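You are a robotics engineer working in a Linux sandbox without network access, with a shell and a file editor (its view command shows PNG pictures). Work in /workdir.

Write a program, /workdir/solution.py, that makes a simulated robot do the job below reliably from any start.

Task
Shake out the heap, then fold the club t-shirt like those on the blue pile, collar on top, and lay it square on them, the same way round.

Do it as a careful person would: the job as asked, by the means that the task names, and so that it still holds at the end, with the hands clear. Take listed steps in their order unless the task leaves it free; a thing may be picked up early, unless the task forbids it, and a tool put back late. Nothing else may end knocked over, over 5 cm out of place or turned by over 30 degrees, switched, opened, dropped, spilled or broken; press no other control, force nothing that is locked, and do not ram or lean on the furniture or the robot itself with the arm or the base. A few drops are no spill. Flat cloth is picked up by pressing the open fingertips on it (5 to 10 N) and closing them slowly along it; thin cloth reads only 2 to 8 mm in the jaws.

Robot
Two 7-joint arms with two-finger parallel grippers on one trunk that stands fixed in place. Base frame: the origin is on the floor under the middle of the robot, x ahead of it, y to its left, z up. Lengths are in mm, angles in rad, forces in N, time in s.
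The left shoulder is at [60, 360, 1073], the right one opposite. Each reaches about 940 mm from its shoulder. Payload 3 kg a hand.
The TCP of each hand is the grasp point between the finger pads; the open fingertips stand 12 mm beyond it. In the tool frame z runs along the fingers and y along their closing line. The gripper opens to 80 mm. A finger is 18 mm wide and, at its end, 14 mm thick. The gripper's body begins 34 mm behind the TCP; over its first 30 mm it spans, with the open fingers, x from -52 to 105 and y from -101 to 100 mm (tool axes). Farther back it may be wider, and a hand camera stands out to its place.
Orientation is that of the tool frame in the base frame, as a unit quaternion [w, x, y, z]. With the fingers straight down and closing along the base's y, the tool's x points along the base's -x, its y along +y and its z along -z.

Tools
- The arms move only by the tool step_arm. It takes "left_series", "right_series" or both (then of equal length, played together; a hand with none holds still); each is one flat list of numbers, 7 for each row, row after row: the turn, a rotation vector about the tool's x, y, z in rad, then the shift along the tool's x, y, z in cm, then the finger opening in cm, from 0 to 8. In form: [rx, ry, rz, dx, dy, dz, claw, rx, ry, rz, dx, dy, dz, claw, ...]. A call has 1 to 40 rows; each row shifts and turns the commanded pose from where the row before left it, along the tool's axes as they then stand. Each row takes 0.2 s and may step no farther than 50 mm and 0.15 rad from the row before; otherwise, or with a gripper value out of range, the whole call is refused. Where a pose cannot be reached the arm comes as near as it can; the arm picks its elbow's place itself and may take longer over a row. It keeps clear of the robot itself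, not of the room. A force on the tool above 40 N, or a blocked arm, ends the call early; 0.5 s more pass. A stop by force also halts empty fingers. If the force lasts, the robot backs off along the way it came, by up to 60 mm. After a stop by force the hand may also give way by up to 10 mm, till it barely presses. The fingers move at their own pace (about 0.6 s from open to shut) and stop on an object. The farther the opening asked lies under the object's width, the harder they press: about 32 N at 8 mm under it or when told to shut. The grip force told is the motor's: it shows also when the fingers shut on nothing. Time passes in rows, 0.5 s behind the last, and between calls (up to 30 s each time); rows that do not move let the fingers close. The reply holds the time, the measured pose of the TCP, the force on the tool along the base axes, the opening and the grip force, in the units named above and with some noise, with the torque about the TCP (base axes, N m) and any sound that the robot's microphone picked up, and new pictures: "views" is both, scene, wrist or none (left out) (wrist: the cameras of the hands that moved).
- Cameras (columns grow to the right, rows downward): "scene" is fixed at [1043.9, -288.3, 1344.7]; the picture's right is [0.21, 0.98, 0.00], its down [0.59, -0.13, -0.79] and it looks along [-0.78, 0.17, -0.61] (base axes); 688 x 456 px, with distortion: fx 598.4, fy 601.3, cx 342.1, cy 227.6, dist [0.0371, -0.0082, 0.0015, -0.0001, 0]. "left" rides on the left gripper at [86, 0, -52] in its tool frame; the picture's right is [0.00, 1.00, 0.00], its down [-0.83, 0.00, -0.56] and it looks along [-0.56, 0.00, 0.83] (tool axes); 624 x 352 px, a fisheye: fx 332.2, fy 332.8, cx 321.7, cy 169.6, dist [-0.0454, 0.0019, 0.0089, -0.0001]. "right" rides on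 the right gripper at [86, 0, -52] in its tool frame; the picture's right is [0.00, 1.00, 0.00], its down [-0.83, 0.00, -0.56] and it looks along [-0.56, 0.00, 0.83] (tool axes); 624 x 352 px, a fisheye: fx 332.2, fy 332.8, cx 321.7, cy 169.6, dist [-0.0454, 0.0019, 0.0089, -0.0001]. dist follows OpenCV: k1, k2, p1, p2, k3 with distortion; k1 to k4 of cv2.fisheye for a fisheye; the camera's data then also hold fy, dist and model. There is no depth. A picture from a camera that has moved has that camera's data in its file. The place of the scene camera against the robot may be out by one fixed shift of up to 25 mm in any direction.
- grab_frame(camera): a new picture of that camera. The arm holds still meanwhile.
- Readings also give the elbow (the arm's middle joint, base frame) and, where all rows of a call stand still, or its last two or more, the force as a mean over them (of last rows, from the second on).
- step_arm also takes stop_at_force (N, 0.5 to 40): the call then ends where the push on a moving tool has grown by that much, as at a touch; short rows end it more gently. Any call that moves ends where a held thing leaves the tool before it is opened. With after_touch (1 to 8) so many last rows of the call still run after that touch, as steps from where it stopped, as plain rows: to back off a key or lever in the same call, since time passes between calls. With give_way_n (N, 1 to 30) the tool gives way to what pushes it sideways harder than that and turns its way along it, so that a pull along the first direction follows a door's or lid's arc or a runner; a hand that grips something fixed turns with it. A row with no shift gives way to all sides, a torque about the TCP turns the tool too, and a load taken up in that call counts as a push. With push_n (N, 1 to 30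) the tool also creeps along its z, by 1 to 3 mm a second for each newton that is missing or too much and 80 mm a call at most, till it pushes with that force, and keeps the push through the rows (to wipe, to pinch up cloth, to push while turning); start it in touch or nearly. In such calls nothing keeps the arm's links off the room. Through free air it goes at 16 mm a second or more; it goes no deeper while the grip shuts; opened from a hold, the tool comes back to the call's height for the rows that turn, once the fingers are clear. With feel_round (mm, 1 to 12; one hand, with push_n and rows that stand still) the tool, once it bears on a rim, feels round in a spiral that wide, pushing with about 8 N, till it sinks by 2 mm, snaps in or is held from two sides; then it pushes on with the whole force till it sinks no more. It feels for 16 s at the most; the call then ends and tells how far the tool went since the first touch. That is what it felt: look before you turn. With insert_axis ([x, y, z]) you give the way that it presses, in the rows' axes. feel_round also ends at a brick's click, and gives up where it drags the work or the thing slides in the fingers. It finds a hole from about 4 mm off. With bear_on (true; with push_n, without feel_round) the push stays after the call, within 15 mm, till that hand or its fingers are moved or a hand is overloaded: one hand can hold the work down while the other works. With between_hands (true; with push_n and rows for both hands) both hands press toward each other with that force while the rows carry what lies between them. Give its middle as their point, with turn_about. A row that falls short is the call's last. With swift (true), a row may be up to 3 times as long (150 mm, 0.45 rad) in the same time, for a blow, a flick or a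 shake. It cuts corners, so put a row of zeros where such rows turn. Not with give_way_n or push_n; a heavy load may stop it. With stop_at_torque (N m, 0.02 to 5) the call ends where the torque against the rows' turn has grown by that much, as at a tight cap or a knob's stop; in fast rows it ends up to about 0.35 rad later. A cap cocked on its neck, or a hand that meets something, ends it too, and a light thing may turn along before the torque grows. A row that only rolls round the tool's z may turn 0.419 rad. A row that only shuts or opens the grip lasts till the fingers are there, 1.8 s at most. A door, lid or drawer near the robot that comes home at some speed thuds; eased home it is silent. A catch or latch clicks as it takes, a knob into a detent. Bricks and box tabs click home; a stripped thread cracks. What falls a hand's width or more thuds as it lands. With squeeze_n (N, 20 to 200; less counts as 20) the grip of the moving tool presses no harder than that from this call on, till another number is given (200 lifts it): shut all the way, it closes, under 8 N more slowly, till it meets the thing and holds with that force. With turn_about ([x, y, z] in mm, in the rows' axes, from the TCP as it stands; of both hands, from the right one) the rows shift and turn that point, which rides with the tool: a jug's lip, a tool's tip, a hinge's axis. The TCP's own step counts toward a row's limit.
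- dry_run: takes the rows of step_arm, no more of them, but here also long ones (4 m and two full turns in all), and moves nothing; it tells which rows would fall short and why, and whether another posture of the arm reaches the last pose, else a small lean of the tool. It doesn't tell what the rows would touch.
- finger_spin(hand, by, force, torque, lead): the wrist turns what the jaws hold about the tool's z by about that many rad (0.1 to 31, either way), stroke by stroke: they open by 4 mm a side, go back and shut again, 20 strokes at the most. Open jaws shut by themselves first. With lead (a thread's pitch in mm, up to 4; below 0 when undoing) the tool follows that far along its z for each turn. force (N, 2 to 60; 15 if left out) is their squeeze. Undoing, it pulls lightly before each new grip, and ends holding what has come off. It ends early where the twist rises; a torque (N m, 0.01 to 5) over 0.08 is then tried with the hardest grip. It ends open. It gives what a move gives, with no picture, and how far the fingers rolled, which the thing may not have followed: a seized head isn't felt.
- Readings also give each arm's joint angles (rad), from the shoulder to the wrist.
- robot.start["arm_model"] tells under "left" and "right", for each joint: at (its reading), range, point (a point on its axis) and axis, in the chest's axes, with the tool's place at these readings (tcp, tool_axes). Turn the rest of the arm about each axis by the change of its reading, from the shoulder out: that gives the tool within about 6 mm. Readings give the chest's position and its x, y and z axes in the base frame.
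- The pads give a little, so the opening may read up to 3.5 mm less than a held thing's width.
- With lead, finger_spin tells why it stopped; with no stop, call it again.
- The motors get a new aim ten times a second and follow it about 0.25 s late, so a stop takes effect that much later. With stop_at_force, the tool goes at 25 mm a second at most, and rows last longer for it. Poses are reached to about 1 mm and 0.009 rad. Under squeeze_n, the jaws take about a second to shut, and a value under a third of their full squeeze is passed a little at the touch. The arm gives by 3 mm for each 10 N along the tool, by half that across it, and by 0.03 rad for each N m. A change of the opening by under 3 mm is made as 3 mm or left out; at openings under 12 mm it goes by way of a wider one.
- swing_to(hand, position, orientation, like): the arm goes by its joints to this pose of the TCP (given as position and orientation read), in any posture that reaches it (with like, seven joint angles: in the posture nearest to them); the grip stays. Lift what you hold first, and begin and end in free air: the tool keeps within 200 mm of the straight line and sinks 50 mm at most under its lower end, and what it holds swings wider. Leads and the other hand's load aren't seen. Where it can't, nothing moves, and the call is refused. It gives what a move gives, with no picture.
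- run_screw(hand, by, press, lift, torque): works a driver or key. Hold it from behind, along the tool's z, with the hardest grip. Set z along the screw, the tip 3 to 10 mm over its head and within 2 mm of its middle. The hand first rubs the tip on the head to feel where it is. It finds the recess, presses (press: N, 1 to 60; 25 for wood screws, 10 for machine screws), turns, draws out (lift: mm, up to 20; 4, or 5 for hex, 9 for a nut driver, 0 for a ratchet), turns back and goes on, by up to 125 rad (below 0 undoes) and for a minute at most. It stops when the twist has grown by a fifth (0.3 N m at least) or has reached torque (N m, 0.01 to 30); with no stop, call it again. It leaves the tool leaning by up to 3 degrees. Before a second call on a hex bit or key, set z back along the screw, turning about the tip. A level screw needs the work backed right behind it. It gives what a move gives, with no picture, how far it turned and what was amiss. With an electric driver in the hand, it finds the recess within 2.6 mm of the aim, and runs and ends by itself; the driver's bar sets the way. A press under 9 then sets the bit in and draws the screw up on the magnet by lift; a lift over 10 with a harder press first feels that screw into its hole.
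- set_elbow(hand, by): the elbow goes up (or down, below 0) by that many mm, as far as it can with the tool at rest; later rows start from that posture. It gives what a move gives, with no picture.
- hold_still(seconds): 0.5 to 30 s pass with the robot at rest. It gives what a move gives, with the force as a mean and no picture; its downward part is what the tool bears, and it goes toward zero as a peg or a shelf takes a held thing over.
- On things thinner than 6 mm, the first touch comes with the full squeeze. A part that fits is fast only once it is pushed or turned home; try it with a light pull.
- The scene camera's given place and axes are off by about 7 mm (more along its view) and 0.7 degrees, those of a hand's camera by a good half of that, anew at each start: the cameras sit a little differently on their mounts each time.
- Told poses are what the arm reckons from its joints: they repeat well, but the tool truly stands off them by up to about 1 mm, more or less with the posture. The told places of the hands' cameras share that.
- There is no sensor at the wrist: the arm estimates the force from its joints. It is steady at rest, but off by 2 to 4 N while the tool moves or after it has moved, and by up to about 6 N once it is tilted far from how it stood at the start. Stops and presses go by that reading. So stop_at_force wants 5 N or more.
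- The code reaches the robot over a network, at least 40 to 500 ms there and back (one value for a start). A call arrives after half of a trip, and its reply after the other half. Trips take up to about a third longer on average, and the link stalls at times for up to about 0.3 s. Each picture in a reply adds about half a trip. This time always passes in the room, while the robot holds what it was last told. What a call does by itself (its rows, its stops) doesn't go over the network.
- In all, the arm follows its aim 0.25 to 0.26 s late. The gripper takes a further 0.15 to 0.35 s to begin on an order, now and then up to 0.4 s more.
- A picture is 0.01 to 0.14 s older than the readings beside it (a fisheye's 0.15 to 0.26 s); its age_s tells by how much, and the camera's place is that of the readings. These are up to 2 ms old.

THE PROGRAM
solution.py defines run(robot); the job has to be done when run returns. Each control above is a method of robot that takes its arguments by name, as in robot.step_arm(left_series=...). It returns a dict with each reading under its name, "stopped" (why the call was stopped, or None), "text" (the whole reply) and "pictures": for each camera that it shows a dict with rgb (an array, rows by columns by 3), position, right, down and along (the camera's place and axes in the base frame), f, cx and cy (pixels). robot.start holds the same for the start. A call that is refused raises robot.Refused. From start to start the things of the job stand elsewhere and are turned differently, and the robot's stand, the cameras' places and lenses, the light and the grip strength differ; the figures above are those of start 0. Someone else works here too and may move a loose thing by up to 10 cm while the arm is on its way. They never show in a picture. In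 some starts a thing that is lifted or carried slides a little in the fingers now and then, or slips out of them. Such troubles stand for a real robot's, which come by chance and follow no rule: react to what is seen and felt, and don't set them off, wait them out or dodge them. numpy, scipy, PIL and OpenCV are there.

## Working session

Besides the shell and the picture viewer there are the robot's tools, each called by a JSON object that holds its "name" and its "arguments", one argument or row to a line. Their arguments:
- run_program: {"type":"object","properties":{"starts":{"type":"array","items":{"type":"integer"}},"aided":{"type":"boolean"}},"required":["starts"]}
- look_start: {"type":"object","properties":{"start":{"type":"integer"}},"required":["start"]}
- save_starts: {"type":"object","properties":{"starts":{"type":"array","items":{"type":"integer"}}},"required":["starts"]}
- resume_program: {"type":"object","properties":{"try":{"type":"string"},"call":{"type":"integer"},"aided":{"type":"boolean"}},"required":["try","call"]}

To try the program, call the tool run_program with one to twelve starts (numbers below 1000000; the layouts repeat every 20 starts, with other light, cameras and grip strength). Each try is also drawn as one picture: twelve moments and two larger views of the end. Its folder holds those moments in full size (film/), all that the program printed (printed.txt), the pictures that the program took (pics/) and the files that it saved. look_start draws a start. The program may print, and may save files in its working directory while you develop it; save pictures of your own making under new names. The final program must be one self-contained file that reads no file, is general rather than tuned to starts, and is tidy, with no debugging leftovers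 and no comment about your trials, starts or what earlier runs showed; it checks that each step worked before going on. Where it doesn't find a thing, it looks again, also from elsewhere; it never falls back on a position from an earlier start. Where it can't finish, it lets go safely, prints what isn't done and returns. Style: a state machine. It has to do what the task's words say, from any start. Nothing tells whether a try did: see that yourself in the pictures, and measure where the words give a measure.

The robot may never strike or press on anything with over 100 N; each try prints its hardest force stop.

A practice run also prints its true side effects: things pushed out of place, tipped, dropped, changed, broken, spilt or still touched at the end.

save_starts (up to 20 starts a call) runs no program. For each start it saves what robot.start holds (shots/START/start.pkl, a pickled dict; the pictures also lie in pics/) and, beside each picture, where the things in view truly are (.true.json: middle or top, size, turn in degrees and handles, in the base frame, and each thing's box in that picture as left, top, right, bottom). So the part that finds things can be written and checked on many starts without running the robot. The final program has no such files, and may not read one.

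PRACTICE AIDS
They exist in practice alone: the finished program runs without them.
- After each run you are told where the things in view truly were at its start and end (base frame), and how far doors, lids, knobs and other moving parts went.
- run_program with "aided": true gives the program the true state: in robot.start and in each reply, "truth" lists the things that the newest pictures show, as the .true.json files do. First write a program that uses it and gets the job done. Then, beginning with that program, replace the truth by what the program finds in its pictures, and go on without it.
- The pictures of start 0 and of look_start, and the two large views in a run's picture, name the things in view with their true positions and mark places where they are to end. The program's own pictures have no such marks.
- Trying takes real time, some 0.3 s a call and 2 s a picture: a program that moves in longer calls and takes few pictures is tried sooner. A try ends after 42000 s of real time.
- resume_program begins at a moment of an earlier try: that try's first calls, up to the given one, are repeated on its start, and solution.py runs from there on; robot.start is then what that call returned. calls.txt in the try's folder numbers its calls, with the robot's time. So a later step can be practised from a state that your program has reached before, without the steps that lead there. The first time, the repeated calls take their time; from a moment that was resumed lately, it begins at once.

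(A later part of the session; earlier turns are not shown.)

```bash
cd /workdir; sed -n 1,420p core.py
```

```text
"""Shakes out a t-shirt, folds it like those on the pile and lays it on them.

The pile's board is slid aside to free the table. The shirt is hung from its lowest corners, then
shaken and laid out by pairs of corners until it lies open, crosswise and face up. Lifted on the
line of one side fold, it folds there by its own weight and is laid face down. The other side is
folded over, and the strip is turned face up. Lifted across its middle, it hangs in two halves and
is trailed onto the pile, collar on top. The board is slid back.
Lengths are in mm, angles in degrees.
"""
from collections import namedtuple
from itertools import product

import cv2
import numpy as np
from scipy.ndimage import binary_fill_holes, label, map_coordinates
from scipy.optimize import least_squares
from scipy.spatial.transform import Rotation

HANDS = ('left', 'right')
SIDE = {'left': 1, 'right': -1}
OTHER = {'left': 'right', 'right': 'left'}
SHOULDER = {h: np.array([60., 360. * SIDE[h], 1073.]) for h in HANDS}
DOWN = np.diag([-1., 1., -1.])          # fingers straight down, closing along y
CAMERA = np.array([86., 0., -52.])      # a hand's camera in its tool frame
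WRIST_NEAREST, WRIST_FARTHEST = 350, 690
WRIST_ROOM = 244                        # least distance between the two wrists
PINCH_REACH, LAY_REACH = 826, 805     # from the shoulder, seen from above
ELBOW_TURN = 0.3                        # third joint, in rad: elbows a little inward, off the shelves
ONE_CORNER = 5.6                        # a thicker hold has more than one corner in it
SHOULDER_LAYERS, WAIST_LAYERS = 2.8, 5.2    # a thinner pinch on the strip has missed the folded-in side
REDO_UNTIL, TIME_LIMIT = 1350, 1750     # seconds: till when an untidy result is undone, and any work begun

TABLE, BOARD_TOP, PILE_TOP = 740., 755., 796.
TABLE_NEAR, TABLE_RIGHT, TABLE_LEFT = 420., -520., 730.
BOARD_SIZE, FOLDED_SIZE = (300., 260.), (244., 215.)
BOARD_ASIDE = (575., 400., 0.)
LAMP_ZONE = (625., 470.)                # the fingers keep out of the table's far left part
LAY_Y = -110.                           # where the shirt is hung and trailed out
STRIP_Y = -95.                          # where it is folded
FOLD = 106.                             # from the shirt's middle line to a side fold
HEM_FOLD = FOLD - 12                    # the hem end is folded narrower, to lie hidden

# Half of the shirt's outline: (from the hem towards the collar, from the middle line).
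HEM, ARMPIT, CUFF, SLEEVE, SEAM, NECK, NAPE = (np.array(p, float) for p in (
    (0, 168), (285, 170), (277, 206), (364, 263), (437, 152), (482, 56), (467, 0)))
CREST = 460.                            # how far up the shirt a side fold ends
OPEN_HALF = np.array([HEM, ARMPIT, CUFF, SLEEVE, SEAM, NECK, NAPE])
FOLDED_HALF = np.array([(0, HEM_FOLD), (CREST, FOLD), NECK, NAPE])
WAIST = 235.                            # how far up the shirt it is folded across
WAIST_SPAN = 136.                       # held this far in, the folded sides hang shut
COLLAR = np.array([(465, 90), NECK, NAPE, NECK * (1, -1), (465, -90)])
OPEN_AREA = 184000.
EMBLEM = np.array([319., 0.])

# What is held together with a hem corner: the part, 1 if it is on the same side of the shirt, the
# span between the two, how far the shirt then hangs down, and costs of laying it away and back.
PARTNERS = (('sleeve', 1, 378, 480, (0, 35)), ('shoulder', 1, 400, 400, (55, 10)), ('hem', -1, 315, 460, (45, 200)))
Hold = namedtuple('Hold', 'cost part away hem_hand span depth places')

CELL = 2.
GX, GY = np.meshgrid(np.arange(300, 1100, CELL), np.arange(-620, 820, CELL), indexing='ij')
GRID = np.stack([GX, GY], -1)
ON_TABLE = (GX > TABLE_NEAR - 25) & (GY > TABLE_RIGHT) & (GY < TABLE_LEFT)


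class Lost(Exception):
    """A move went wrong, or the cloth is not in a hand that should hold it."""


class Stuck(Exception):
    """The job cannot go on."""


# ---------------------------------------------------------------- geometry

def V(*values):
    return np.array(values, float)


def norm(v):
    return np.linalg.norm(v, axis=-1)


def unit(v):
    return np.asarray(v, float) / (norm(v) + 1e-9)


def at(p, z):
    return V(p[0], p[1], z)


def heading(v):
    return np.degrees(np.arctan2(v[1], v[0]))


def towards(angle):
    return V(np.cos(np.radians(angle)), np.sin(np.radians(angle)))


def wrap(angle, middle=0., period=360.):
    return (angle - middle + period / 2) % period - period / 2 + middle


def turn(axis, angle):
    return cv2.Rodrigues(V(*axis) * np.radians(angle))[0]


def rotvec(R):
    return Rotation.from_matrix(R).as_rotvec()


def turned(angle, vectors):
    return np.asarray(vectors, float) @ turn([0, 0, 1], angle)[:2, :2].T


def to_table(pose, points):
    """Points given in the frame of pose = (x, y, heading), as places on the table."""
    return pose[:2] + turned(pose[2], points)


def to_local(pose, points):
    return turned(-pose[2], points - pose[:2])


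def rectangle(size):
    return np.array([(1, 1), (-1, 1), (-1, -1), (1, -1)]) * V(*size) / 2


def within(errors, limits):
    return all(np.abs(errors) < limits)


def outline(left, right):
    return np.vstack([left, right[-2::-1] * [1, -1]])


# ---------------------------------------------------------------- arms

def tool(yaw, pitch=0.):
    """Fingers down, turned by yaw; with pitch above 0 they lean away from the camera's side."""
    return turn([0, 0, 1], yaw) @ turn([0, -1, 0], pitch) @ DOWN


def tipped(R, way, angle):
    """The tool R with its fingers leaning farther along a level way."""
    return turn([way[1], -way[0], 0], angle) @ R


def wrist(p, R):
    return p - 207 * R[:, 2]


def radial(hand, p):
    return unit(p[:2] - SHOULDER[hand][:2])


def stretch(hand, p):
    return norm(p[:2] - SHOULDER[hand][:2])


def overreach(hand, p, R):
    """How far the arm falls short of the pose."""
    arm = wrist(p, R) - SHOULDER[hand]
    along = arm @ R[:, 2]
    return np.hypot(along, norm(arm - along * R[:, 2]) - 88) - WRIST_FARTHEST


def lean(hand, p, R):
    """The tool R, leaning to or from the shoulder no more than the arm's reach demands."""
    for _ in range(45):
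        outward = tipped(R, radial(hand, p), 2)
        if overreach(hand, p, R) > max(overreach(hand, p, outward) + 1, 0):
            R = outward
        elif norm(wrist(p, R) - SHOULDER[hand]) < WRIST_NEAREST:
            R = tipped(R, radial(hand, p), -2)
        else:
            break
    return R


def postures(places, yaws, tilt=np.eye(3)):
    """The tools for hands at places: upright or tilted, as far as their reach and each other allow.
    The hand that is nearer to its shoulder gives way, the more so where the other arm passes over it."""
    tools = {h: lean(h, p, tilt @ tool(yaws[h])) for h, p in places.items()}
    if len(places) == 2:
        inward = {h: unit((places[OTHER[h]] - places[h])[:2]) for h in HANDS}
        ahead = {h: inward[h] @ radial(h, places[h]) for h in HANDS}
        ease = {h: max(ahead[h], 0.01) for h in HANDS}
        room = WRIST_ROOM + 28 * min(*ahead.values(), 0) ** 4
        for _ in range(40):
            if norm(np.subtract(*(wrist(places[h], tools[h]) for h in HANDS))) > room:
                break
            tools = {h: tipped(tools[h], inward[h], ease[h] / sum(ease.values())) for h in HANDS}
    return tools


def easy_yaw(hand, p):
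    """The yaw from which the hand can turn about 150 degrees either way."""
    return heading(radial(hand, p)) - 46


class Arms:
    """Collects rows for both hands and plays them with step_arm."""

    def __init__(self, robot):
        self.robot, self.reply = robot, robot.start
        self.pose = {h: self.measured(h) for h in HANDS}
        self.yaw = {h: self.yaw_of(h) for h in HANDS}
        self.gap = {h: 80. for h in HANDS}
        self.rows = {h: [] for h in HANDS}

    def measured(self, hand):
        w, x, y, z = self.reply[hand + '_orientation']
        return V(*self.reply[hand + '_position']), Rotation.from_quat([x, y, z, w]).as_matrix()

    def yaw_of(self, hand):
        p, R = self.pose[hand]
        return wrap(heading(R[:, 1]) - 90, easy_yaw(hand, p))

    def pos(self, hand):
        return self.pose[hand][0].copy()

    def span(self):
        return self.pos('left') - self.pos('right')

    def thickness(self, hand):
        return self.reply[hand + '_finger_gap']

    def holds(self, hand):
        return self.gap[hand] == 0 and 0.9 < self.thickness(hand) < 32

    def row(self, hand, p, R):
        p0, R0 = self.pose[hand]
        self.rows[hand].append([*rotvec(R0.T @ R), *(R0.T @ (p - p0) / 10), self.gap[hand] / 10])
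        self.pose[hand] = p, R

    def wait(self, hands, rows=0):
        """The hands stand still until all collected rows have run, and for some rows more."""
        end = max(map(len, self.rows.values())) + rows
        for h in hands:
            while len(self.rows[h]) < end:
                self.row(h, *self.pose[h])

    def grip(self, hands, gap):
        self.wait(hands)
        self.gap.update({h: gap for h in hands})
        self.wait(hands, 1)

    def lines(self, goals, yaws, tools):
        """For each hand, seven poses on the straight way to its goal."""
        shares = np.linspace(0, 1, 7)
        places = {h: np.linspace(self.pos(h), V(*goal), 7) for h, goal in goals.items()}
        leans = [postures({h: places[h][k] for h in goals},
                          {h: self.yaw[h] + share * (yaws[h] - self.yaw[h]) for h in goals})
                 for k, share in enumerate(shares)]
        lines = {}
        for h in goals:
            first = rotvec(self.pose[h][1] @ leans[0][h].T)
            last = rotvec(tools[h] @ leans[-1][h].T) if h in tools else np.zeros(3)
            extra = Rotation.from_rotvec(np.linspace(first, last, 7))
            lines[h] = places[h], extra * Rotation.from_matrix([pair[h] for pair in leans])
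        return lines

    def move(self, goals, yaws=(), tools=(), step=49., rows=1):
        """Straight moves of the hands in goals, which start and arrive together."""
        self.wait(goals)
        yaws = {**self.yaw, **dict(yaws)}
        lines = self.lines(goals, yaws, tools)
        turns = {h: (Rs[:-1].inv() * Rs[1:]).as_rotvec() for h, (_, Rs) in lines.items()}
        costs = [np.maximum(norm(np.diff(lines[h][0], axis=0)) / step, norm(turns[h]) / 0.145) for h in goals]
        total = np.r_[0, np.cumsum(np.max(costs, axis=0) + 1e-9)]
        rows = max(rows, int(np.ceil(total[-1] - 1e-6)))
        for s in np.interp(np.linspace(0, total[-1], rows + 1)[1:], total, np.arange(7)):
            k = min(int(s), 5)
            for h, (places, Rs) in lines.items():
                R = Rs[k] * Rotation.from_rotvec(turns[h][k] * (s - k))
                self.row(h, places[k] + (places[k + 1] - places[k]) * (s - k), R.as_matrix())
        self.yaw = yaws

    def to(self, hand, p, yaw=None, R=None, **options):
        self.move({hand: p}, {} if yaw is None else {hand: yaw}, {} if R is None else {hand: R}, **options)

    def shift(self, hands, by, **options):
        self.move({h: self.pos(h) + by for h in hands}, tools={h: self.pose[h][1] for h in hands}, **options)

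    def travel(self, goals, yaws, tools):
        """Moves empty hands. Where they start or end close together, they pass side by side."""
        for places, turned in (({h: self.pos(h) for h in goals}, self.yaw), (goals, yaws)):
            if len(goals) == 2 and norm(places['left'] - places['right']) < 255:
                apart = 260 - (places['left'] - places['right'])[1]
                self.move({h: p + (0, SIDE[h] * apart / 2, 70) for h, p in places.items()}, turned)
        self.move(goals, yaws, tools)

    def swing(self, hand, p, R, joints):
        x, y, z, w = Rotation.from_matrix(R).as_quat()
        try:
            self.reply = self.robot.swing_to(hand=hand, position=p.tolist(), orientation=[w, x, y, z], like=[*joints])
        except self.robot.Refused:
            return
        self.pose[hand] = self.measured(hand)
        self.yaw[hand] = self.yaw_of(hand)

    def tuck(self, hand, slack):
        """Brings back the elbow, which creeps sideways as the hand turns and leans."""
        joints = V(*self.reply[hand + '_joint angles'])
        creep = joints[2] - ELBOW_TURN
        if abs(creep) > slack:
            self.swing(hand, *self.pose[hand], joints + creep * V(1, 0, -1, 0, 0, 0, 0))

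    def unwind(self, hand, p, R):
        """Puts right the posture of an arm raised to p, whose wrist may have turned over.
        Tells whether the hand was at p before."""
        there = norm(self.measured(hand)[0] - p) < 25
        if there and abs(self.reply[hand + '_joint angles'][4]) < 1.8:
            self.tuck(hand, 0.23)
        else:
            azimuth = np.radians(-SIDE[hand] * heading(radial(hand, p)))
            self.swing(hand, p, R, (azimuth - ELBOW_TURN, 0., ELBOW_TURN, 1.7, 0., 1.65, azimuth))
        return there

    def play(self, views=None, **options):
        """Sends the collected rows; tells whether they all ran as planned."""
        moved = [h for h in HANDS if self.rows[h]]
        self.wait(moved)
        rows, self.rows = self.rows, {h: [] for h in HANDS}
        count, ran = max(map(len, rows.values())), True
        for i in range(0, count, 40):
            series = {h + '_series': np.ravel(rows[h][i:i + 40]).tolist() for h in moved}
            if views and i + 40 >= count:
                series['views'] = views
            self.reply = self.robot.step_arm(**series, **options)
            if self.reply['stopped'] or 'meet the other arm' in self.reply['text']:
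                ran = False
                break
        for h in moved:
            (p, R), (true_p, true_R) = self.pose[h], self.measured(h)
            off, askew = norm(true_p - p), norm(rotvec(true_R.T @ R)) > 0.015
            ran = ran and off < 60
            drifted = off > (2.6 if self.gap[h] else 6)
            self.pose[h] = true_p if drifted or not ran else p, true_R if askew else R
            if askew:
                self.yaw[h] = self.yaw_of(h)
        return ran


# ---------------------------------------------------------------- vision

def project(camera, points):
    """Pixel coordinates of points in a hand's fisheye picture."""
    d = points - V(*camera['position'])
    x, y, z = (d @ V(*camera[axis]) for axis in ('right', 'down', 'along'))
    r = np.hypot(x, y) + 1e-9
    angle = np.arctan2(r, z)
    scale = angle * np.polyval([*camera['dist'][3::-1], 1], angle ** 2) / r
    u, v = camera['f'] * x * scale + camera['cx'], camera['fy'] * y * scale + camera['cy']
    return (np.where(angle < 1.25, c, -1e4).astype(np.float32) for c in (u, v))


def plan_shift(first, second, middle):
    """By how much the things around middle seem to be shifted in the second of two pictures."""
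    def plan(camera, margin):
        x, y = np.mgrid[-110 - margin:111 + margin, -80 - margin:81 + margin]
        pixels = project(camera, at(middle, TABLE + 45) + np.dstack([x, y, 0 * x]))
        return cv2.remap(cv2.GaussianBlur(camera['rgb'], (0, 0), 0.7), *pixels, cv2.INTER_LINEAR)

    scores = cv2.matchTemplate(plan(second, 45), plan(first, 0), cv2.TM_CCOEFF_NORMED)
    _, score, _, (column, row) = cv2.minMaxLoc(scores)
    return V(row, column) - 45 if score > 0.9 else V(np.nan, np.nan)


class PlanView:
    """What the hand cameras show on a level plane at height z, as masks over GRID. If the
    board's pose is given, what the pile on it hides is left out."""

    def __init__(self, cameras, z, board=None):
        views, votes = 0, 0
        for camera in cameras:
            u, v = project(camera, np.dstack([GX, GY, np.full_like(GX, z)]))
            rows, columns = camera['rgb'].shape[:2]
            aside = np.abs(u - camera['cx'])
            fingers = (v > 228) & (aside > 80) & (aside < 160 + 0.9 * (v - 228))
            seen = (u > 1) & (u < columns - 2) & (v > 1) & (v < rows - 2) & ~fingers & ON_TABLE
            if board is not None:
                foot, eye = to_table(board, rectangle(V(*FOLDED_SIZE) + 36)), V(*camera['position'])
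                top = eye[:2] + (foot - eye[:2]) * (eye[2] - z) / (eye[2] - PILE_TOP)
                seen &= ~paint(cv2.convexHull(np.float32([*foot, *top]))[:, 0])
            picture = cv2.GaussianBlur(camera['rgb'], (0, 0), 0.7)
            r, g, b = cv2.split(cv2.remap(picture, u, v, cv2.INTER_LINEAR).astype(np.float32))
            blueness = (b - r) / (b + r + 12)
            blueness -= np.percentile(blueness[seen], 35) if seen.any() else 0
            votes = votes + seen * np.array([blueness > 0.40, blueness > 0.17, blueness < -0.06])
            views = views + seen
        self.seen = views > 0
        self.blue, self.covered = (votes[:2] == views) & self.seen
        self.yellow = votes[2] > 0
        self.cloth = self.blue | self.yellow & morph(self.blue, cv2.MORPH_CLOSE, 17)

    def emblem(self, board):
        """The middle of the emblem on top of the pile and how far it is turned, in the board's frame."""
        mask = morph(self.yellow & paint(to_table(board, rectangle(V(*FOLDED_SIZE) - 30))), cv2.MORPH_OPEN, 2)
        if area(mask) < 250:
            return None
        points = to_local(board, GRID[mask])
        wings = np.linalg.eigh(np.cov(points.T))[1][:, 1]
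        return V(*points.mean(0), wrap(heading(wings) - 90, period=180))


def morph(mask, operation, size):
    return cv2.morphologyEx(mask.astype(np.uint8), operation, np.ones((size, size))) > 0


def largest(mask):
    """The largest connected part of a mask, with its holes filled."""
    parts = label(morph(binary_fill_holes(morph(mask, cv2.MORPH_CLOSE, 3)), cv2.MORPH_OPEN, 3))[0]
    return parts == 1 + np.bincount(parts.ravel(), minlength=2)[1:].argmax()


def paint(polygon):
    cells = (polygon - GRID[0, 0])[:, ::-1] / CELL
    return cv2.fillPoly(np.zeros(GX.shape, np.uint8), [np.int32(np.round(cells))], 1) > 0
```

```bash
cd /workdir; sed -n 420,860p core.py
```

```text
    return cv2.fillPoly(np.zeros(GX.shape, np.uint8), [np.int32(np.round(cells))], 1) > 0


def area(mask):
    return mask.sum() * CELL ** 2


def along_edges(polygon, spacing=6.):
    return np.vstack([np.linspace(p, q, int(norm(q - p) / spacing) + 1, endpoint=False)
                      for p, q in zip(polygon, np.roll(polygon, -1, 0))])


def edge_distance(mask):
    """A function giving the distance of table places from the mask's edge, below 0 inside."""
    outside, inside = (cv2.distanceTransform(m.astype(np.uint8), cv2.DIST_L2, 5) for m in (~mask, mask))
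    field = cv2.GaussianBlur(CELL * np.clip(outside - inside, -500, 500), (0, 0), 1).astype(float)
    return lambda p: map_coordinates(field, ((p - GRID[0, 0]) / CELL).T, order=1, mode='nearest')


def fit_outline(polygon, mask, headings):
    """The pose (x, y, heading) in which the polygon best matches the mask."""
    coarse, half, shrink = 4 * CELL, 48, 4
    small = cv2.resize(mask.astype(np.float32), None, fx=1 / shrink, fy=1 / shrink, interpolation=cv2.INTER_AREA)
    small, middle, best = np.pad(small, half), polygon.mean(0), (-np.inf, None)
    for angle in headings:
        corners = to_table(V(0, 0, angle), polygon - middle)
        inside = np.zeros((2 * half + 1,) * 2, np.float32)
        cv2.fillPoly(inside, [np.int32(np.round(corners[:, ::-1] / coarse + half))], 1)
        weights = 2 * inside - cv2.dilate(inside, np.ones((11, 11)))
        _, score, _, (column, row) = cv2.minMaxLoc(cv2.matchTemplate(small, weights, cv2.TM_CCORR))
        if score > best[0]:
            place = GRID[0, 0] + coarse * V(row, column) + (coarse - CELL) / 2
            best = score, V(*to_table(V(*place, angle), -middle), angle)
    distance, points = edge_distance(mask), along_edges(polygon)
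    points = points[to_table(best[1], points)[:, 0] > TABLE_NEAR]
    return least_squares(lambda pose: distance(to_table(pose, points)), best[1], loss='cauchy', f_scale=5.,
                         x_scale=[1, 1, 0.3], max_nfev=30).x


class Outline:
    """An outline as points along its edge, each with the way out of it."""

    def __init__(self, left, right):
        self.polygon = outline(left, right)
        points = along_edges(self.polygon)
        steps = np.roll(points, -1, 0) - points
        self.edge, self.outward = points + steps / 2, turned(90, steps / norm(steps)[:, None])


OPEN = Outline(OPEN_HALF, OPEN_HALF)
STRIP = Outline(FOLDED_HALF, FOLDED_HALF)


class Shirt:
    """The shirt as it lies on the table, laid away from the robot (way 1) or towards it (-1)."""

    def __init__(self, mask, view, way=1):
        edge = np.searchsorted(GX[:, 0], TABLE_NEAR + 4)
        self.mask, self.points, self.way = mask, GRID[mask], way
        self.overhung = mask[np.maximum(np.arange(len(mask)), edge)]    # carried on past the table's edge
        self.distance = edge_distance(self.overhung)
        self.share = area(mask) / OPEN_AREA
        emblem = morph(mask, cv2.MORPH_ERODE, 9) & view.yellow
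        self.face_up = area(emblem) > 250
        self.emblem = GRID[emblem].mean(0) if self.face_up else None

    def trust(self, angle):
        """What each edge point of the open outline counts. The edge that was held may be a fold."""
        return np.interp(self.way * turned(angle, OPEN.outward)[:, 0], (0.6, 0.9), (1, 0.25))

    def guesses(self):
        """Rough poses in which the open outline follows much of the edge and leaves out little."""
        coarse, half, middle, found = 3 * CELL, 54, V(220, 0), []
        small = cv2.resize(self.overhung.astype(np.float32), None, fx=1 / 3, fy=1 / 3, interpolation=cv2.INTER_AREA)
        small = np.pad(small, half, 'edge')
        for angle in range(0, 360, 5):
            def cells(points):
                return np.int32(np.round(turned(angle, points - middle) / coarse + half))

            weights = np.zeros((2 * half + 1,) * 2, np.float32)
            cv2.fillPoly(weights, [cells(OPEN.polygon)[:, ::-1]], 0.1)
            for side in (1, -1):
                np.add.at(weights, tuple(cells(OPEN.edge - side * 8 * OPEN.outward).T), side * self.trust(angle))
            _, score, _, (column, row) = cv2.minMaxLoc(cv2.matchTemplate(small, weights, cv2.TM_CCORR))
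            found.append((score, V(*GRID[0, 0] + coarse * V(row, column) + CELL - turned(angle, middle), angle)))
        peaks = [f for k, f in enumerate(found) if f[0] >= max(found[k - 1][0], found[(k + 1) % len(found)][0])]
        return [pose for _, pose in sorted(peaks, key=lambda f: -f[0])[:8]]

    def follows(self, pose, slack):
        """For each edge point of the open outline, whether the shirt's edge runs there (0 to 1)."""
        places, outward = to_table(pose, OPEN.edge), 6 * turned(pose[2], OPEN.outward)
        rise = self.distance(places + outward) - self.distance(places - outward)
        near = np.clip(1.6 - np.abs(self.distance(places)) / slack, 0, 1)
        return near * np.clip((rise - 8.5) / 2, 0, 1) * (places[:, 0] > TABLE_NEAR)

    def locate(self):
        """The pose of the part that lies flat: the hem's middle and the way to the collar."""
        fits = []
        for pose in self.guesses():
            for slack in (14, 9):
                start, weights = pose, self.follows(pose, slack) * self.trust(pose[2])
                pose = least_squares(
                    lambda p: np.r_[weights * self.distance(to_table(p, OPEN.edge)), 0.3 * (p - start)],
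                    start, loss='soft_l1', f_scale=3., max_nfev=10).x
            left_out = area(self.mask & ~paint(to_table(pose, OPEN.edge + 10 * OPEN.outward)))
            score = self.follows(pose, 9) @ self.trust(pose[2]) - left_out / 360
            if self.face_up:
                score += np.interp(norm(to_local(pose, self.emblem) - EMBLEM), (30, 90), (33, 0))
            fits.append((score, pose))
        return max(fits, key=lambda fit: fit[0])[1]

    def centred(self, pose):
        """The pose turned a little about the hem, so that its middle line runs between the neck's tips."""
        tips = [self.outermost(turned(pose[2], (1, 0.2 * side)), to_table(pose, NECK * (1, side))) for side in (1, -1)]
        return pose + (0, 0, np.clip(heading(to_local(pose, np.mean(tips, 0))), -1.5, 1.5))

    def misfit(self, pose, points):
        """How far the edge is from points of the outline. Past the table's edge, cloth must hang."""
        places = to_table(pose, points)
        distance = self.distance(places)
        return np.where(places[:, 0] > TABLE_NEAR + 15, np.abs(distance), distance).max(initial=0)

    def inside(self, p):
        """A place to pinch the edge at p, and the way into the cloth."""
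        inward = unit(self.points[norm(self.points - p) < 45].mean(0) - p)
        return np.maximum(p + 20 * inward, (TABLE_NEAR + 22, -np.inf)), inward

    def outermost(self, direction, near=None):
        around = self.points
        if near is not None:
            distance = norm(around - near)
            around = around[distance < distance.min() + 50]
        depth = around @ unit(direction)
        return around[depth > depth.max() - 3].mean(0)

    def sharpest_corner(self, angles):
        corners = [self.inside(self.outermost(towards(angle))) for angle in angles]
        return min(corners, key=lambda corner: (norm(self.points - corner[0]) < 55).sum())

    def part(self, pose, name, side):
        """Where to pinch a hem corner, a sleeve or a shoulder, and by how much that is in doubt."""
        point, outward = {'hem': (HEM, (-1, 1)), 'sleeve': (SLEEVE, (0.5, 1)), 'shoulder': (SEAM, None)}[name]
        point = point * (1, side)
        expected = to_table(pose, point)
        if outward:
            found = self.outermost(turned(pose[2], V(*outward) * (1, side)), expected)
        else:
            rim = self.points[self.distance(self.points) > -3]
            found = rim[np.argmin(norm(rim - expected))]
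        clear = self.follows(pose, 16)[norm(OPEN.edge - point) < 50].mean()
        return self.inside(found)[0], 0.7 * norm(found - expected) + 25 * (1 - clear)

    def holds(self, pose):
        """All holds that the hands can take, with their cost on the way to a shirt that lies face up,
        hem to the right. Only hanging from the hem undoes a fold across the shirt."""
        parts = {(name, side): self.part(pose, name, side) for name, *_ in PARTNERS for side in (1, -1)}
        folded_across = self.misfit(pose, NAPE[None]) > 48
        for (name, same, span, depth, costs), side, hand in product(PARTNERS, (1, -1), HANDS):
            (corner, doubt), (partner, more) = parts['hem', side], parts[name, side * same]
            places = {hand: corner, OTHER[hand]: partner}
            for away, cost in zip((True, False), costs if can_take(places) else ()):
                ends_face_down = self.face_up ^ (side * same == SIDE[hand]) ^ (not away)
                cost += doubt + more + abs(swing_of(places)) / 10
                if same == 1:
                    cost += 70 * folded_across + (85 if hand == 'left' else 35 * ends_face_down)
                yield Hold(cost, name, away, hand, span, depth, places)

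    def end(self, pose, way, v):
        """How far along the shirt its edge lies at v, towards the hem (way -1) or the collar (1)."""
        local = to_local(pose, self.points)
        along = way * local[np.abs(local[:, 1] - v) < 8, 0]
        if not len(along):
            raise Lost('the shirt is not where it should be')
        return way * along.max()

    def side(self, pose, way, u):
        """How far from the shirt's middle line its edge lies at u, to the left (way 1) or the right (-1)."""
        return self.end(pose + (0, 0, 90), way, -u)

    def side_line(self, pose, way, start=45):
        """The straight line along a folded side: its v at the hem and at the shoulder, and the most
        that the edge departs from it."""
        along = np.linspace(start, 410, 20)
        edge = [self.side(pose, way, u) for u in along]
        line = np.polyfit(along, edge, 1)
        return np.polyval(line, (0, CREST)), np.abs(np.polyval(line, along) - edge).max()

    def off_strip(self, pose):
        """How far the shirt sticks out of the folded strip's outline, and how far it falls short of it."""
        beyond = edge_distance(paint(to_table(pose, STRIP.polygon)))(self.points).max()
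        return beyond, self.distance(to_table(pose, STRIP.edge)).max()

    def first_fold(self, pose, widen=(0, 0)):
        """Where to pinch the hem and the shoulder: just outside the line of the far side's fold."""
        pose, (hem, top) = self.centred(pose), -V(HEM_FOLD + 1, FOLD + 11) - widen
        return {'right': to_table(pose, (self.end(pose, -1, hem) + 14, hem)),
                'left': to_table(pose, (self.end(pose, 1, top) - 20, top))}

    def lies_open(self, pose):
        """Whether the shirt lies face up, hem to the right, with its hem, collar and far side flat.
        The near sleeve may lie on the emblem."""
        if not self.face_up:
            return False
        parts = (np.linspace((45, -HEM[1]), (235, -HEM[1]), 8), np.linspace((0, 40 - HEM[1]), (0, 80), 8),
                 COLLAR, np.array([SEAM, (418, 180)]) * (1, -1))
        errors = [self.misfit(pose, part) for part in parts]
        errors += [*(to_local(pose, self.emblem) - EMBLEM + (0, 18)), wrap(pose[2] - 90)]
        return within(errors, (22, 28, 24, 22, 35, 45, 40)) and can_take(self.first_fold(pose))


def swing_of(places):
    """How far the hands at places must turn to stand across the robot's front."""
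    return wrap(90 - heading(places['left'] - places['right']))


def peg_yaws(places, line, swing):
    """The yaws for pinching {hand: place} as pegs would along a line, so that the hands can then
    turn by swing. A hand that has to lean far closes across its lean instead."""
    return {h: heading(radial(h, p)) if stretch(h, p) > 780 else
            wrap(heading(line), easy_yaw(h, p) + 5 - swing / 2, 180) for h, p in places.items()}


def can_take(places):
    return (all(stretch(h, places[h]) < PINCH_REACH for h in HANDS) and abs(swing_of(places)) < 115
            and norm(places['left'] - places['right']) > 190)


def passes_over(hand, places):
    """Whether this hand's arm, stretched to its place, would lie over the other hand."""
    back, aside = turned(-heading(radial(hand, places[hand])), places[hand] - places[OTHER[hand]])
    return stretch(hand, places[hand]) > 700 and back > 0 and abs(aside) < 130


# ---------------------------------------------------------------- sliding the pile

PUSHES = (90, -90, 0)       # ways of a push in the board's frame: to its left, its right, ahead


def slid(pose, way, length, swing):
    """The board's pose after a push along an arc that turns it by swing."""
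    chord = length * np.sinc(swing / 360)
    course = np.radians(pose[2] + way + swing / 2)
    return np.array([pose[0] + chord * np.cos(course), pose[1] + chord * np.sin(course), pose[2] + swing])


def off_centre(length, swing):
    """How far beside the edge's middle the fingers push, to turn the board by swing."""
    return -np.clip(16000 * np.radians(swing) / (length + 1e-9), -65, 65)


def next_push(pose, errors, least_y):
    """The first of at most two pushes that best cut down the board's errors, or None. The function
    errors(x, y, heading) gives each of them in units of what is good enough."""
    way, length, bend = (a.ravel() for a in np.meshgrid(PUSHES, np.arange(0, 451, 18.), np.linspace(-1, 1, 9)))
    swing = np.degrees(length * bend / 230)
    effort = 0.5 * (length > 0) + length / 600 + np.abs(swing) / 100

    def miss(poses):
        return sum(np.maximum(e - 0.4, 0) ** 2 + 0.3 * e for e in errors(*poses))

    if max(errors(*pose)) < 1:
        return None
    first = slid(pose, way, length, swing)
    second = slid(first[:, :, None], way, length, swing)
    allowed = (length > 0) & (first[0] > 530) & (first[0] < 720) & (first[1] > least_y) & (first[1] < 430)
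    cost = np.where(allowed, effort + 0.02 * np.sqrt(miss(first)) + (effort + miss(second)).min(1), np.inf)
    k = np.argmin(cost)
    return (way[k], length[k], swing[k]) if cost[k] < miss(pose) + 0.3 else None


def off_pose(goal, slack):
    return lambda *pose: [np.abs(pose[k] - goal[k]) / slack[k] for k in range(3)]


def off_placing(least_y):
    """Errors of a board whose pile is to lie left of least_y, and yet in the right hand's reach."""
    def errors(x, y, angle):
        cos, sin = np.cos(np.radians(angle)), np.sin(np.radians(angle))
        reach = np.hypot(x + 80 * cos + 95 * sin - SHOULDER['right'][0], y + 80 * sin - 95 * cos - SHOULDER['right'][1])
        edge = y - (FOLDED_SIZE[1] * cos + FOLDED_SIZE[0] * np.abs(sin)) / 2
        return np.maximum(reach - 805, 0) / 45, np.maximum(least_y + 16 - edge, 0) / 16, np.abs(angle) / 30

    return errors


# ---------------------------------------------------------------- the job

class Job:
    """Each state is a method that does one step, checks it and returns the next state."""

    def __init__(self, robot):
        self.arms = Arms(robot)
        self.camera_error = dict.fromkeys(HANDS, V(0, 0, 0))
        self.home = self.board = None
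        self.shirt = self.shirt_pose = None
        self.holder = self.tip = None
        self.misses = self.hangs = 0
        self.way = 1
        self.taken = []
        self.widen = V(0, 0)
        self.placed = False

    # ---- looking

    def look(self, targets, yaw=0):
        """Pictures of places on the table, one for each of the hands in targets."""
        a, R = self.arms, tool(yaw, -11)
        a.gap.update({h: 80. for h in targets})
        goals = {h: V(x - 165, y, TABLE + 540) - R @ CAMERA for h, (x, y) in targets.items()}
        for _ in range(3):
            a.travel(goals, dict.fromkeys(targets, yaw), dict.fromkeys(targets, R))
            a.wait(targets, 1)
            ran, pictures = a.play(views='wrist'), a.reply.get('pictures')
            if all([a.unwind(h, goals[h], R) for h in targets]) and ran:
                return [{**pictures[h], 'position': pictures[h]['position'] - self.camera_error[h]} for h in targets]
        raise Stuck('the hands cannot be raised')

    def rest(self, hand):
        self.arms.to(hand, (400, 40 + 410 * SIDE[hand], 1120), 0)

    def see_pile(self):
        """Finds the board and the pile on it, looking from several places if need be. With the
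        shirt on it, the pile hides the board's far edge."""
        guess = V(640, 150) if self.board is None else self.board[:2]
        face = rectangle(V(*BOARD_SIZE) - 8) + self.placed * np.outer((1, 0, 0, 1), (16, 0))
        for shift in ((0, 0), (0, 0), (0, 150), (0, -120), (80, 0), (0, 300)):
            target = np.clip(guess + shift, (580, 0), (800, 520))
            cameras = self.look({'left': target, 'right': (600, min(target[1] - 300, -190))})[:1]
            view = PlanView(cameras, BOARD_TOP)
            board = fit_outline(face, view.covered, range(-90, 90, 10))
            edges = to_table(board, along_edges(face))
            if np.mean(np.abs(edge_distance(view.covered)(edges)) < (14 if self.placed else 9)) < 0.55:
                continue
            guess = board[:2]
            if norm(guess - target) > 110:
                continue
            emblem = view.emblem(board)
            if self.board is not None:
                board[2] = wrap(board[2], self.board[2], 180)
            elif emblem is not None and emblem[0] > 0:
                board[2] = wrap(board[2] + 180)
            self.board = board
            return cameras
        raise Stuck('the pile was not found')

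    def see_shirt(self, targets=None, z=TABLE + 5):
        """Finds the shirt on the table, looking from several places if need be."""
        targets = targets or {'left': (630, 30), 'right': (630, -230)}
        for shift in ((0, 0), (70, -130), (-60, 130)):
            places = {h: V(*p) + shift * V(1, shift[1] * SIDE[h] > 0) for h, p in targets.items()}
            view = PlanView(self.look(places), z, self.board)
            mask = largest(view.cloth)
            if area(mask) > 6000:
                self.shirt = Shirt(mask, view, self.way)
                return self.shirt
        raise Stuck('the shirt was not found')

    # ---- sliding the pile

    def push(self, way, length, swing):
        """Pushes the board by its edge with the open fingers, as far along the arc as they reach.
        They come in low and slowly where the lamp is near. Tells whether nothing was in the way."""
        a, depth = self.arms, BOARD_SIZE[0 if way == 0 else 1] / 2
        over, shares = PILE_TOP + (65 if self.placed else 34), np.linspace(0, 1, int(length / 33) + 2)

        def fingers(nearer, share, back, z=BOARD_TOP + (2.5 if self.placed else 4)):
            pose = slid(self.board, way, length * share, swing * share) + (0, 0, way)
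            yaw, pitch = (pose[2] - 2 * way, -38 if self.placed else -22) if way else (pose[2], 23)
            aside = np.clip(off_centre(length, swing) + nearer * way / 90, -85, 85)
            return at(to_table(pose, (-depth - 5 - back, aside)), z), yaw, tool(yaw, pitch)

        def reached(hand, nearer):
            return shares[np.cumprod([overreach(hand, *fingers(nearer, s, 9)[::2]) < 0 for s in shares]) > 0]

        x, y, _ = fingers(0, 0, 22)[0]
        near_lamp = y > LAMP_ZONE[1]
        options = [(h, nearer + near_lamp * max(x - LAMP_ZONE[0], 0)) for nearer in (0, 20, 40, 60, 80)
                   for h in (('right',) if way == 0 and y < 280 else ('left',) if way == -90 else HANDS)]
        hand, nearer = max(options, key=lambda option: 33 * len(reached(*option)) - option[1])
        shares = reached(hand, nearer)
        if len(shares) < 2:
            return False
        self.rest(OTHER[hand])
        free = True
        if near_lamp:
            for z in (TABLE + 200, over):
                a.to(hand, *fingers(nearer, 0, -70, z))
            if a.play():
                a.to(hand, *fingers(nearer, 0, 22, over))
                free = a.play(stop_at_force=15)
        else:
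            a.to(hand, *fingers(nearer, 0, 22, TABLE + 170))
        if free:
            for point in ((0, 22), *((share, 9) for share in shares), (shares[-1], 25), (shares[-1], 25, over)):
                a.to(hand, *fingers(nearer, *point))
            free = a.play()
        if free:
            self.board = slid(self.board, way, length * shares[-1], swing * shares[-1])
        a.shift([hand], (0, 0, max(over - a.pos(hand)[2], 0)))
        a.shift([hand], (-50, -50 * (a.pos(hand)[1] > LAMP_ZONE[1]), 40))
        return free

    def slide_pile(self, errors, least_y):
        """Pushes the board until its errors are small, keeping its middle left of least_y."""
        blocked = 0
        for _ in range(6):
            push = next_push(self.board, errors, least_y)
            if push is None or blocked > 1:
                break
            blocked += not self.push(*push)
            self.see_pile()
        return errors(*self.board)

    # ---- handling cloth

    def carry(self, hands, **options):
        """Plays the rows and makes sure that the cloth is still held."""
        ran = self.arms.play(**options)
        if not all(self.arms.holds(h) for h in hands):
            raise Lost('the cloth is not in the fingers')
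        if not ran and 'stop_at_force' not in options:
            raise Lost('a hand was stopped')
        return ran

    def pinch(self, places, yaws, floor=TABLE, opening=44.):
        """Presses the open fingertips on the cloth, shuts them and lifts a little."""
        a = self.arms
        holding = {h: a.pos(h) for h in HANDS if a.holds(h) and h not in places}
        tools = postures({**holding, **{h: at(p, floor + 12) for h, p in places.items()}}, {**a.yaw, **yaws})
        above = {h: at(p, floor + 60 + np.abs(tools[h][2]) @ (9, opening / 2 + 7, 12)) for h, p in places.items()}
        a.gap.update(dict.fromkeys(places, opening))
        if holding:
            a.move({**holding, **above}, yaws, tools)
        else:
            a.travel(above, yaws, tools)
        a.shift(places, (0, 0, -48))
        a.shift(places, (0, 0, -12), rows=2)
        a.grip(places, 0.)
        a.shift(places, (0, 0, 22))
        if not a.play():
            if any(a.pos(h)[2] > above[h][2] - 35 for h in places):
```

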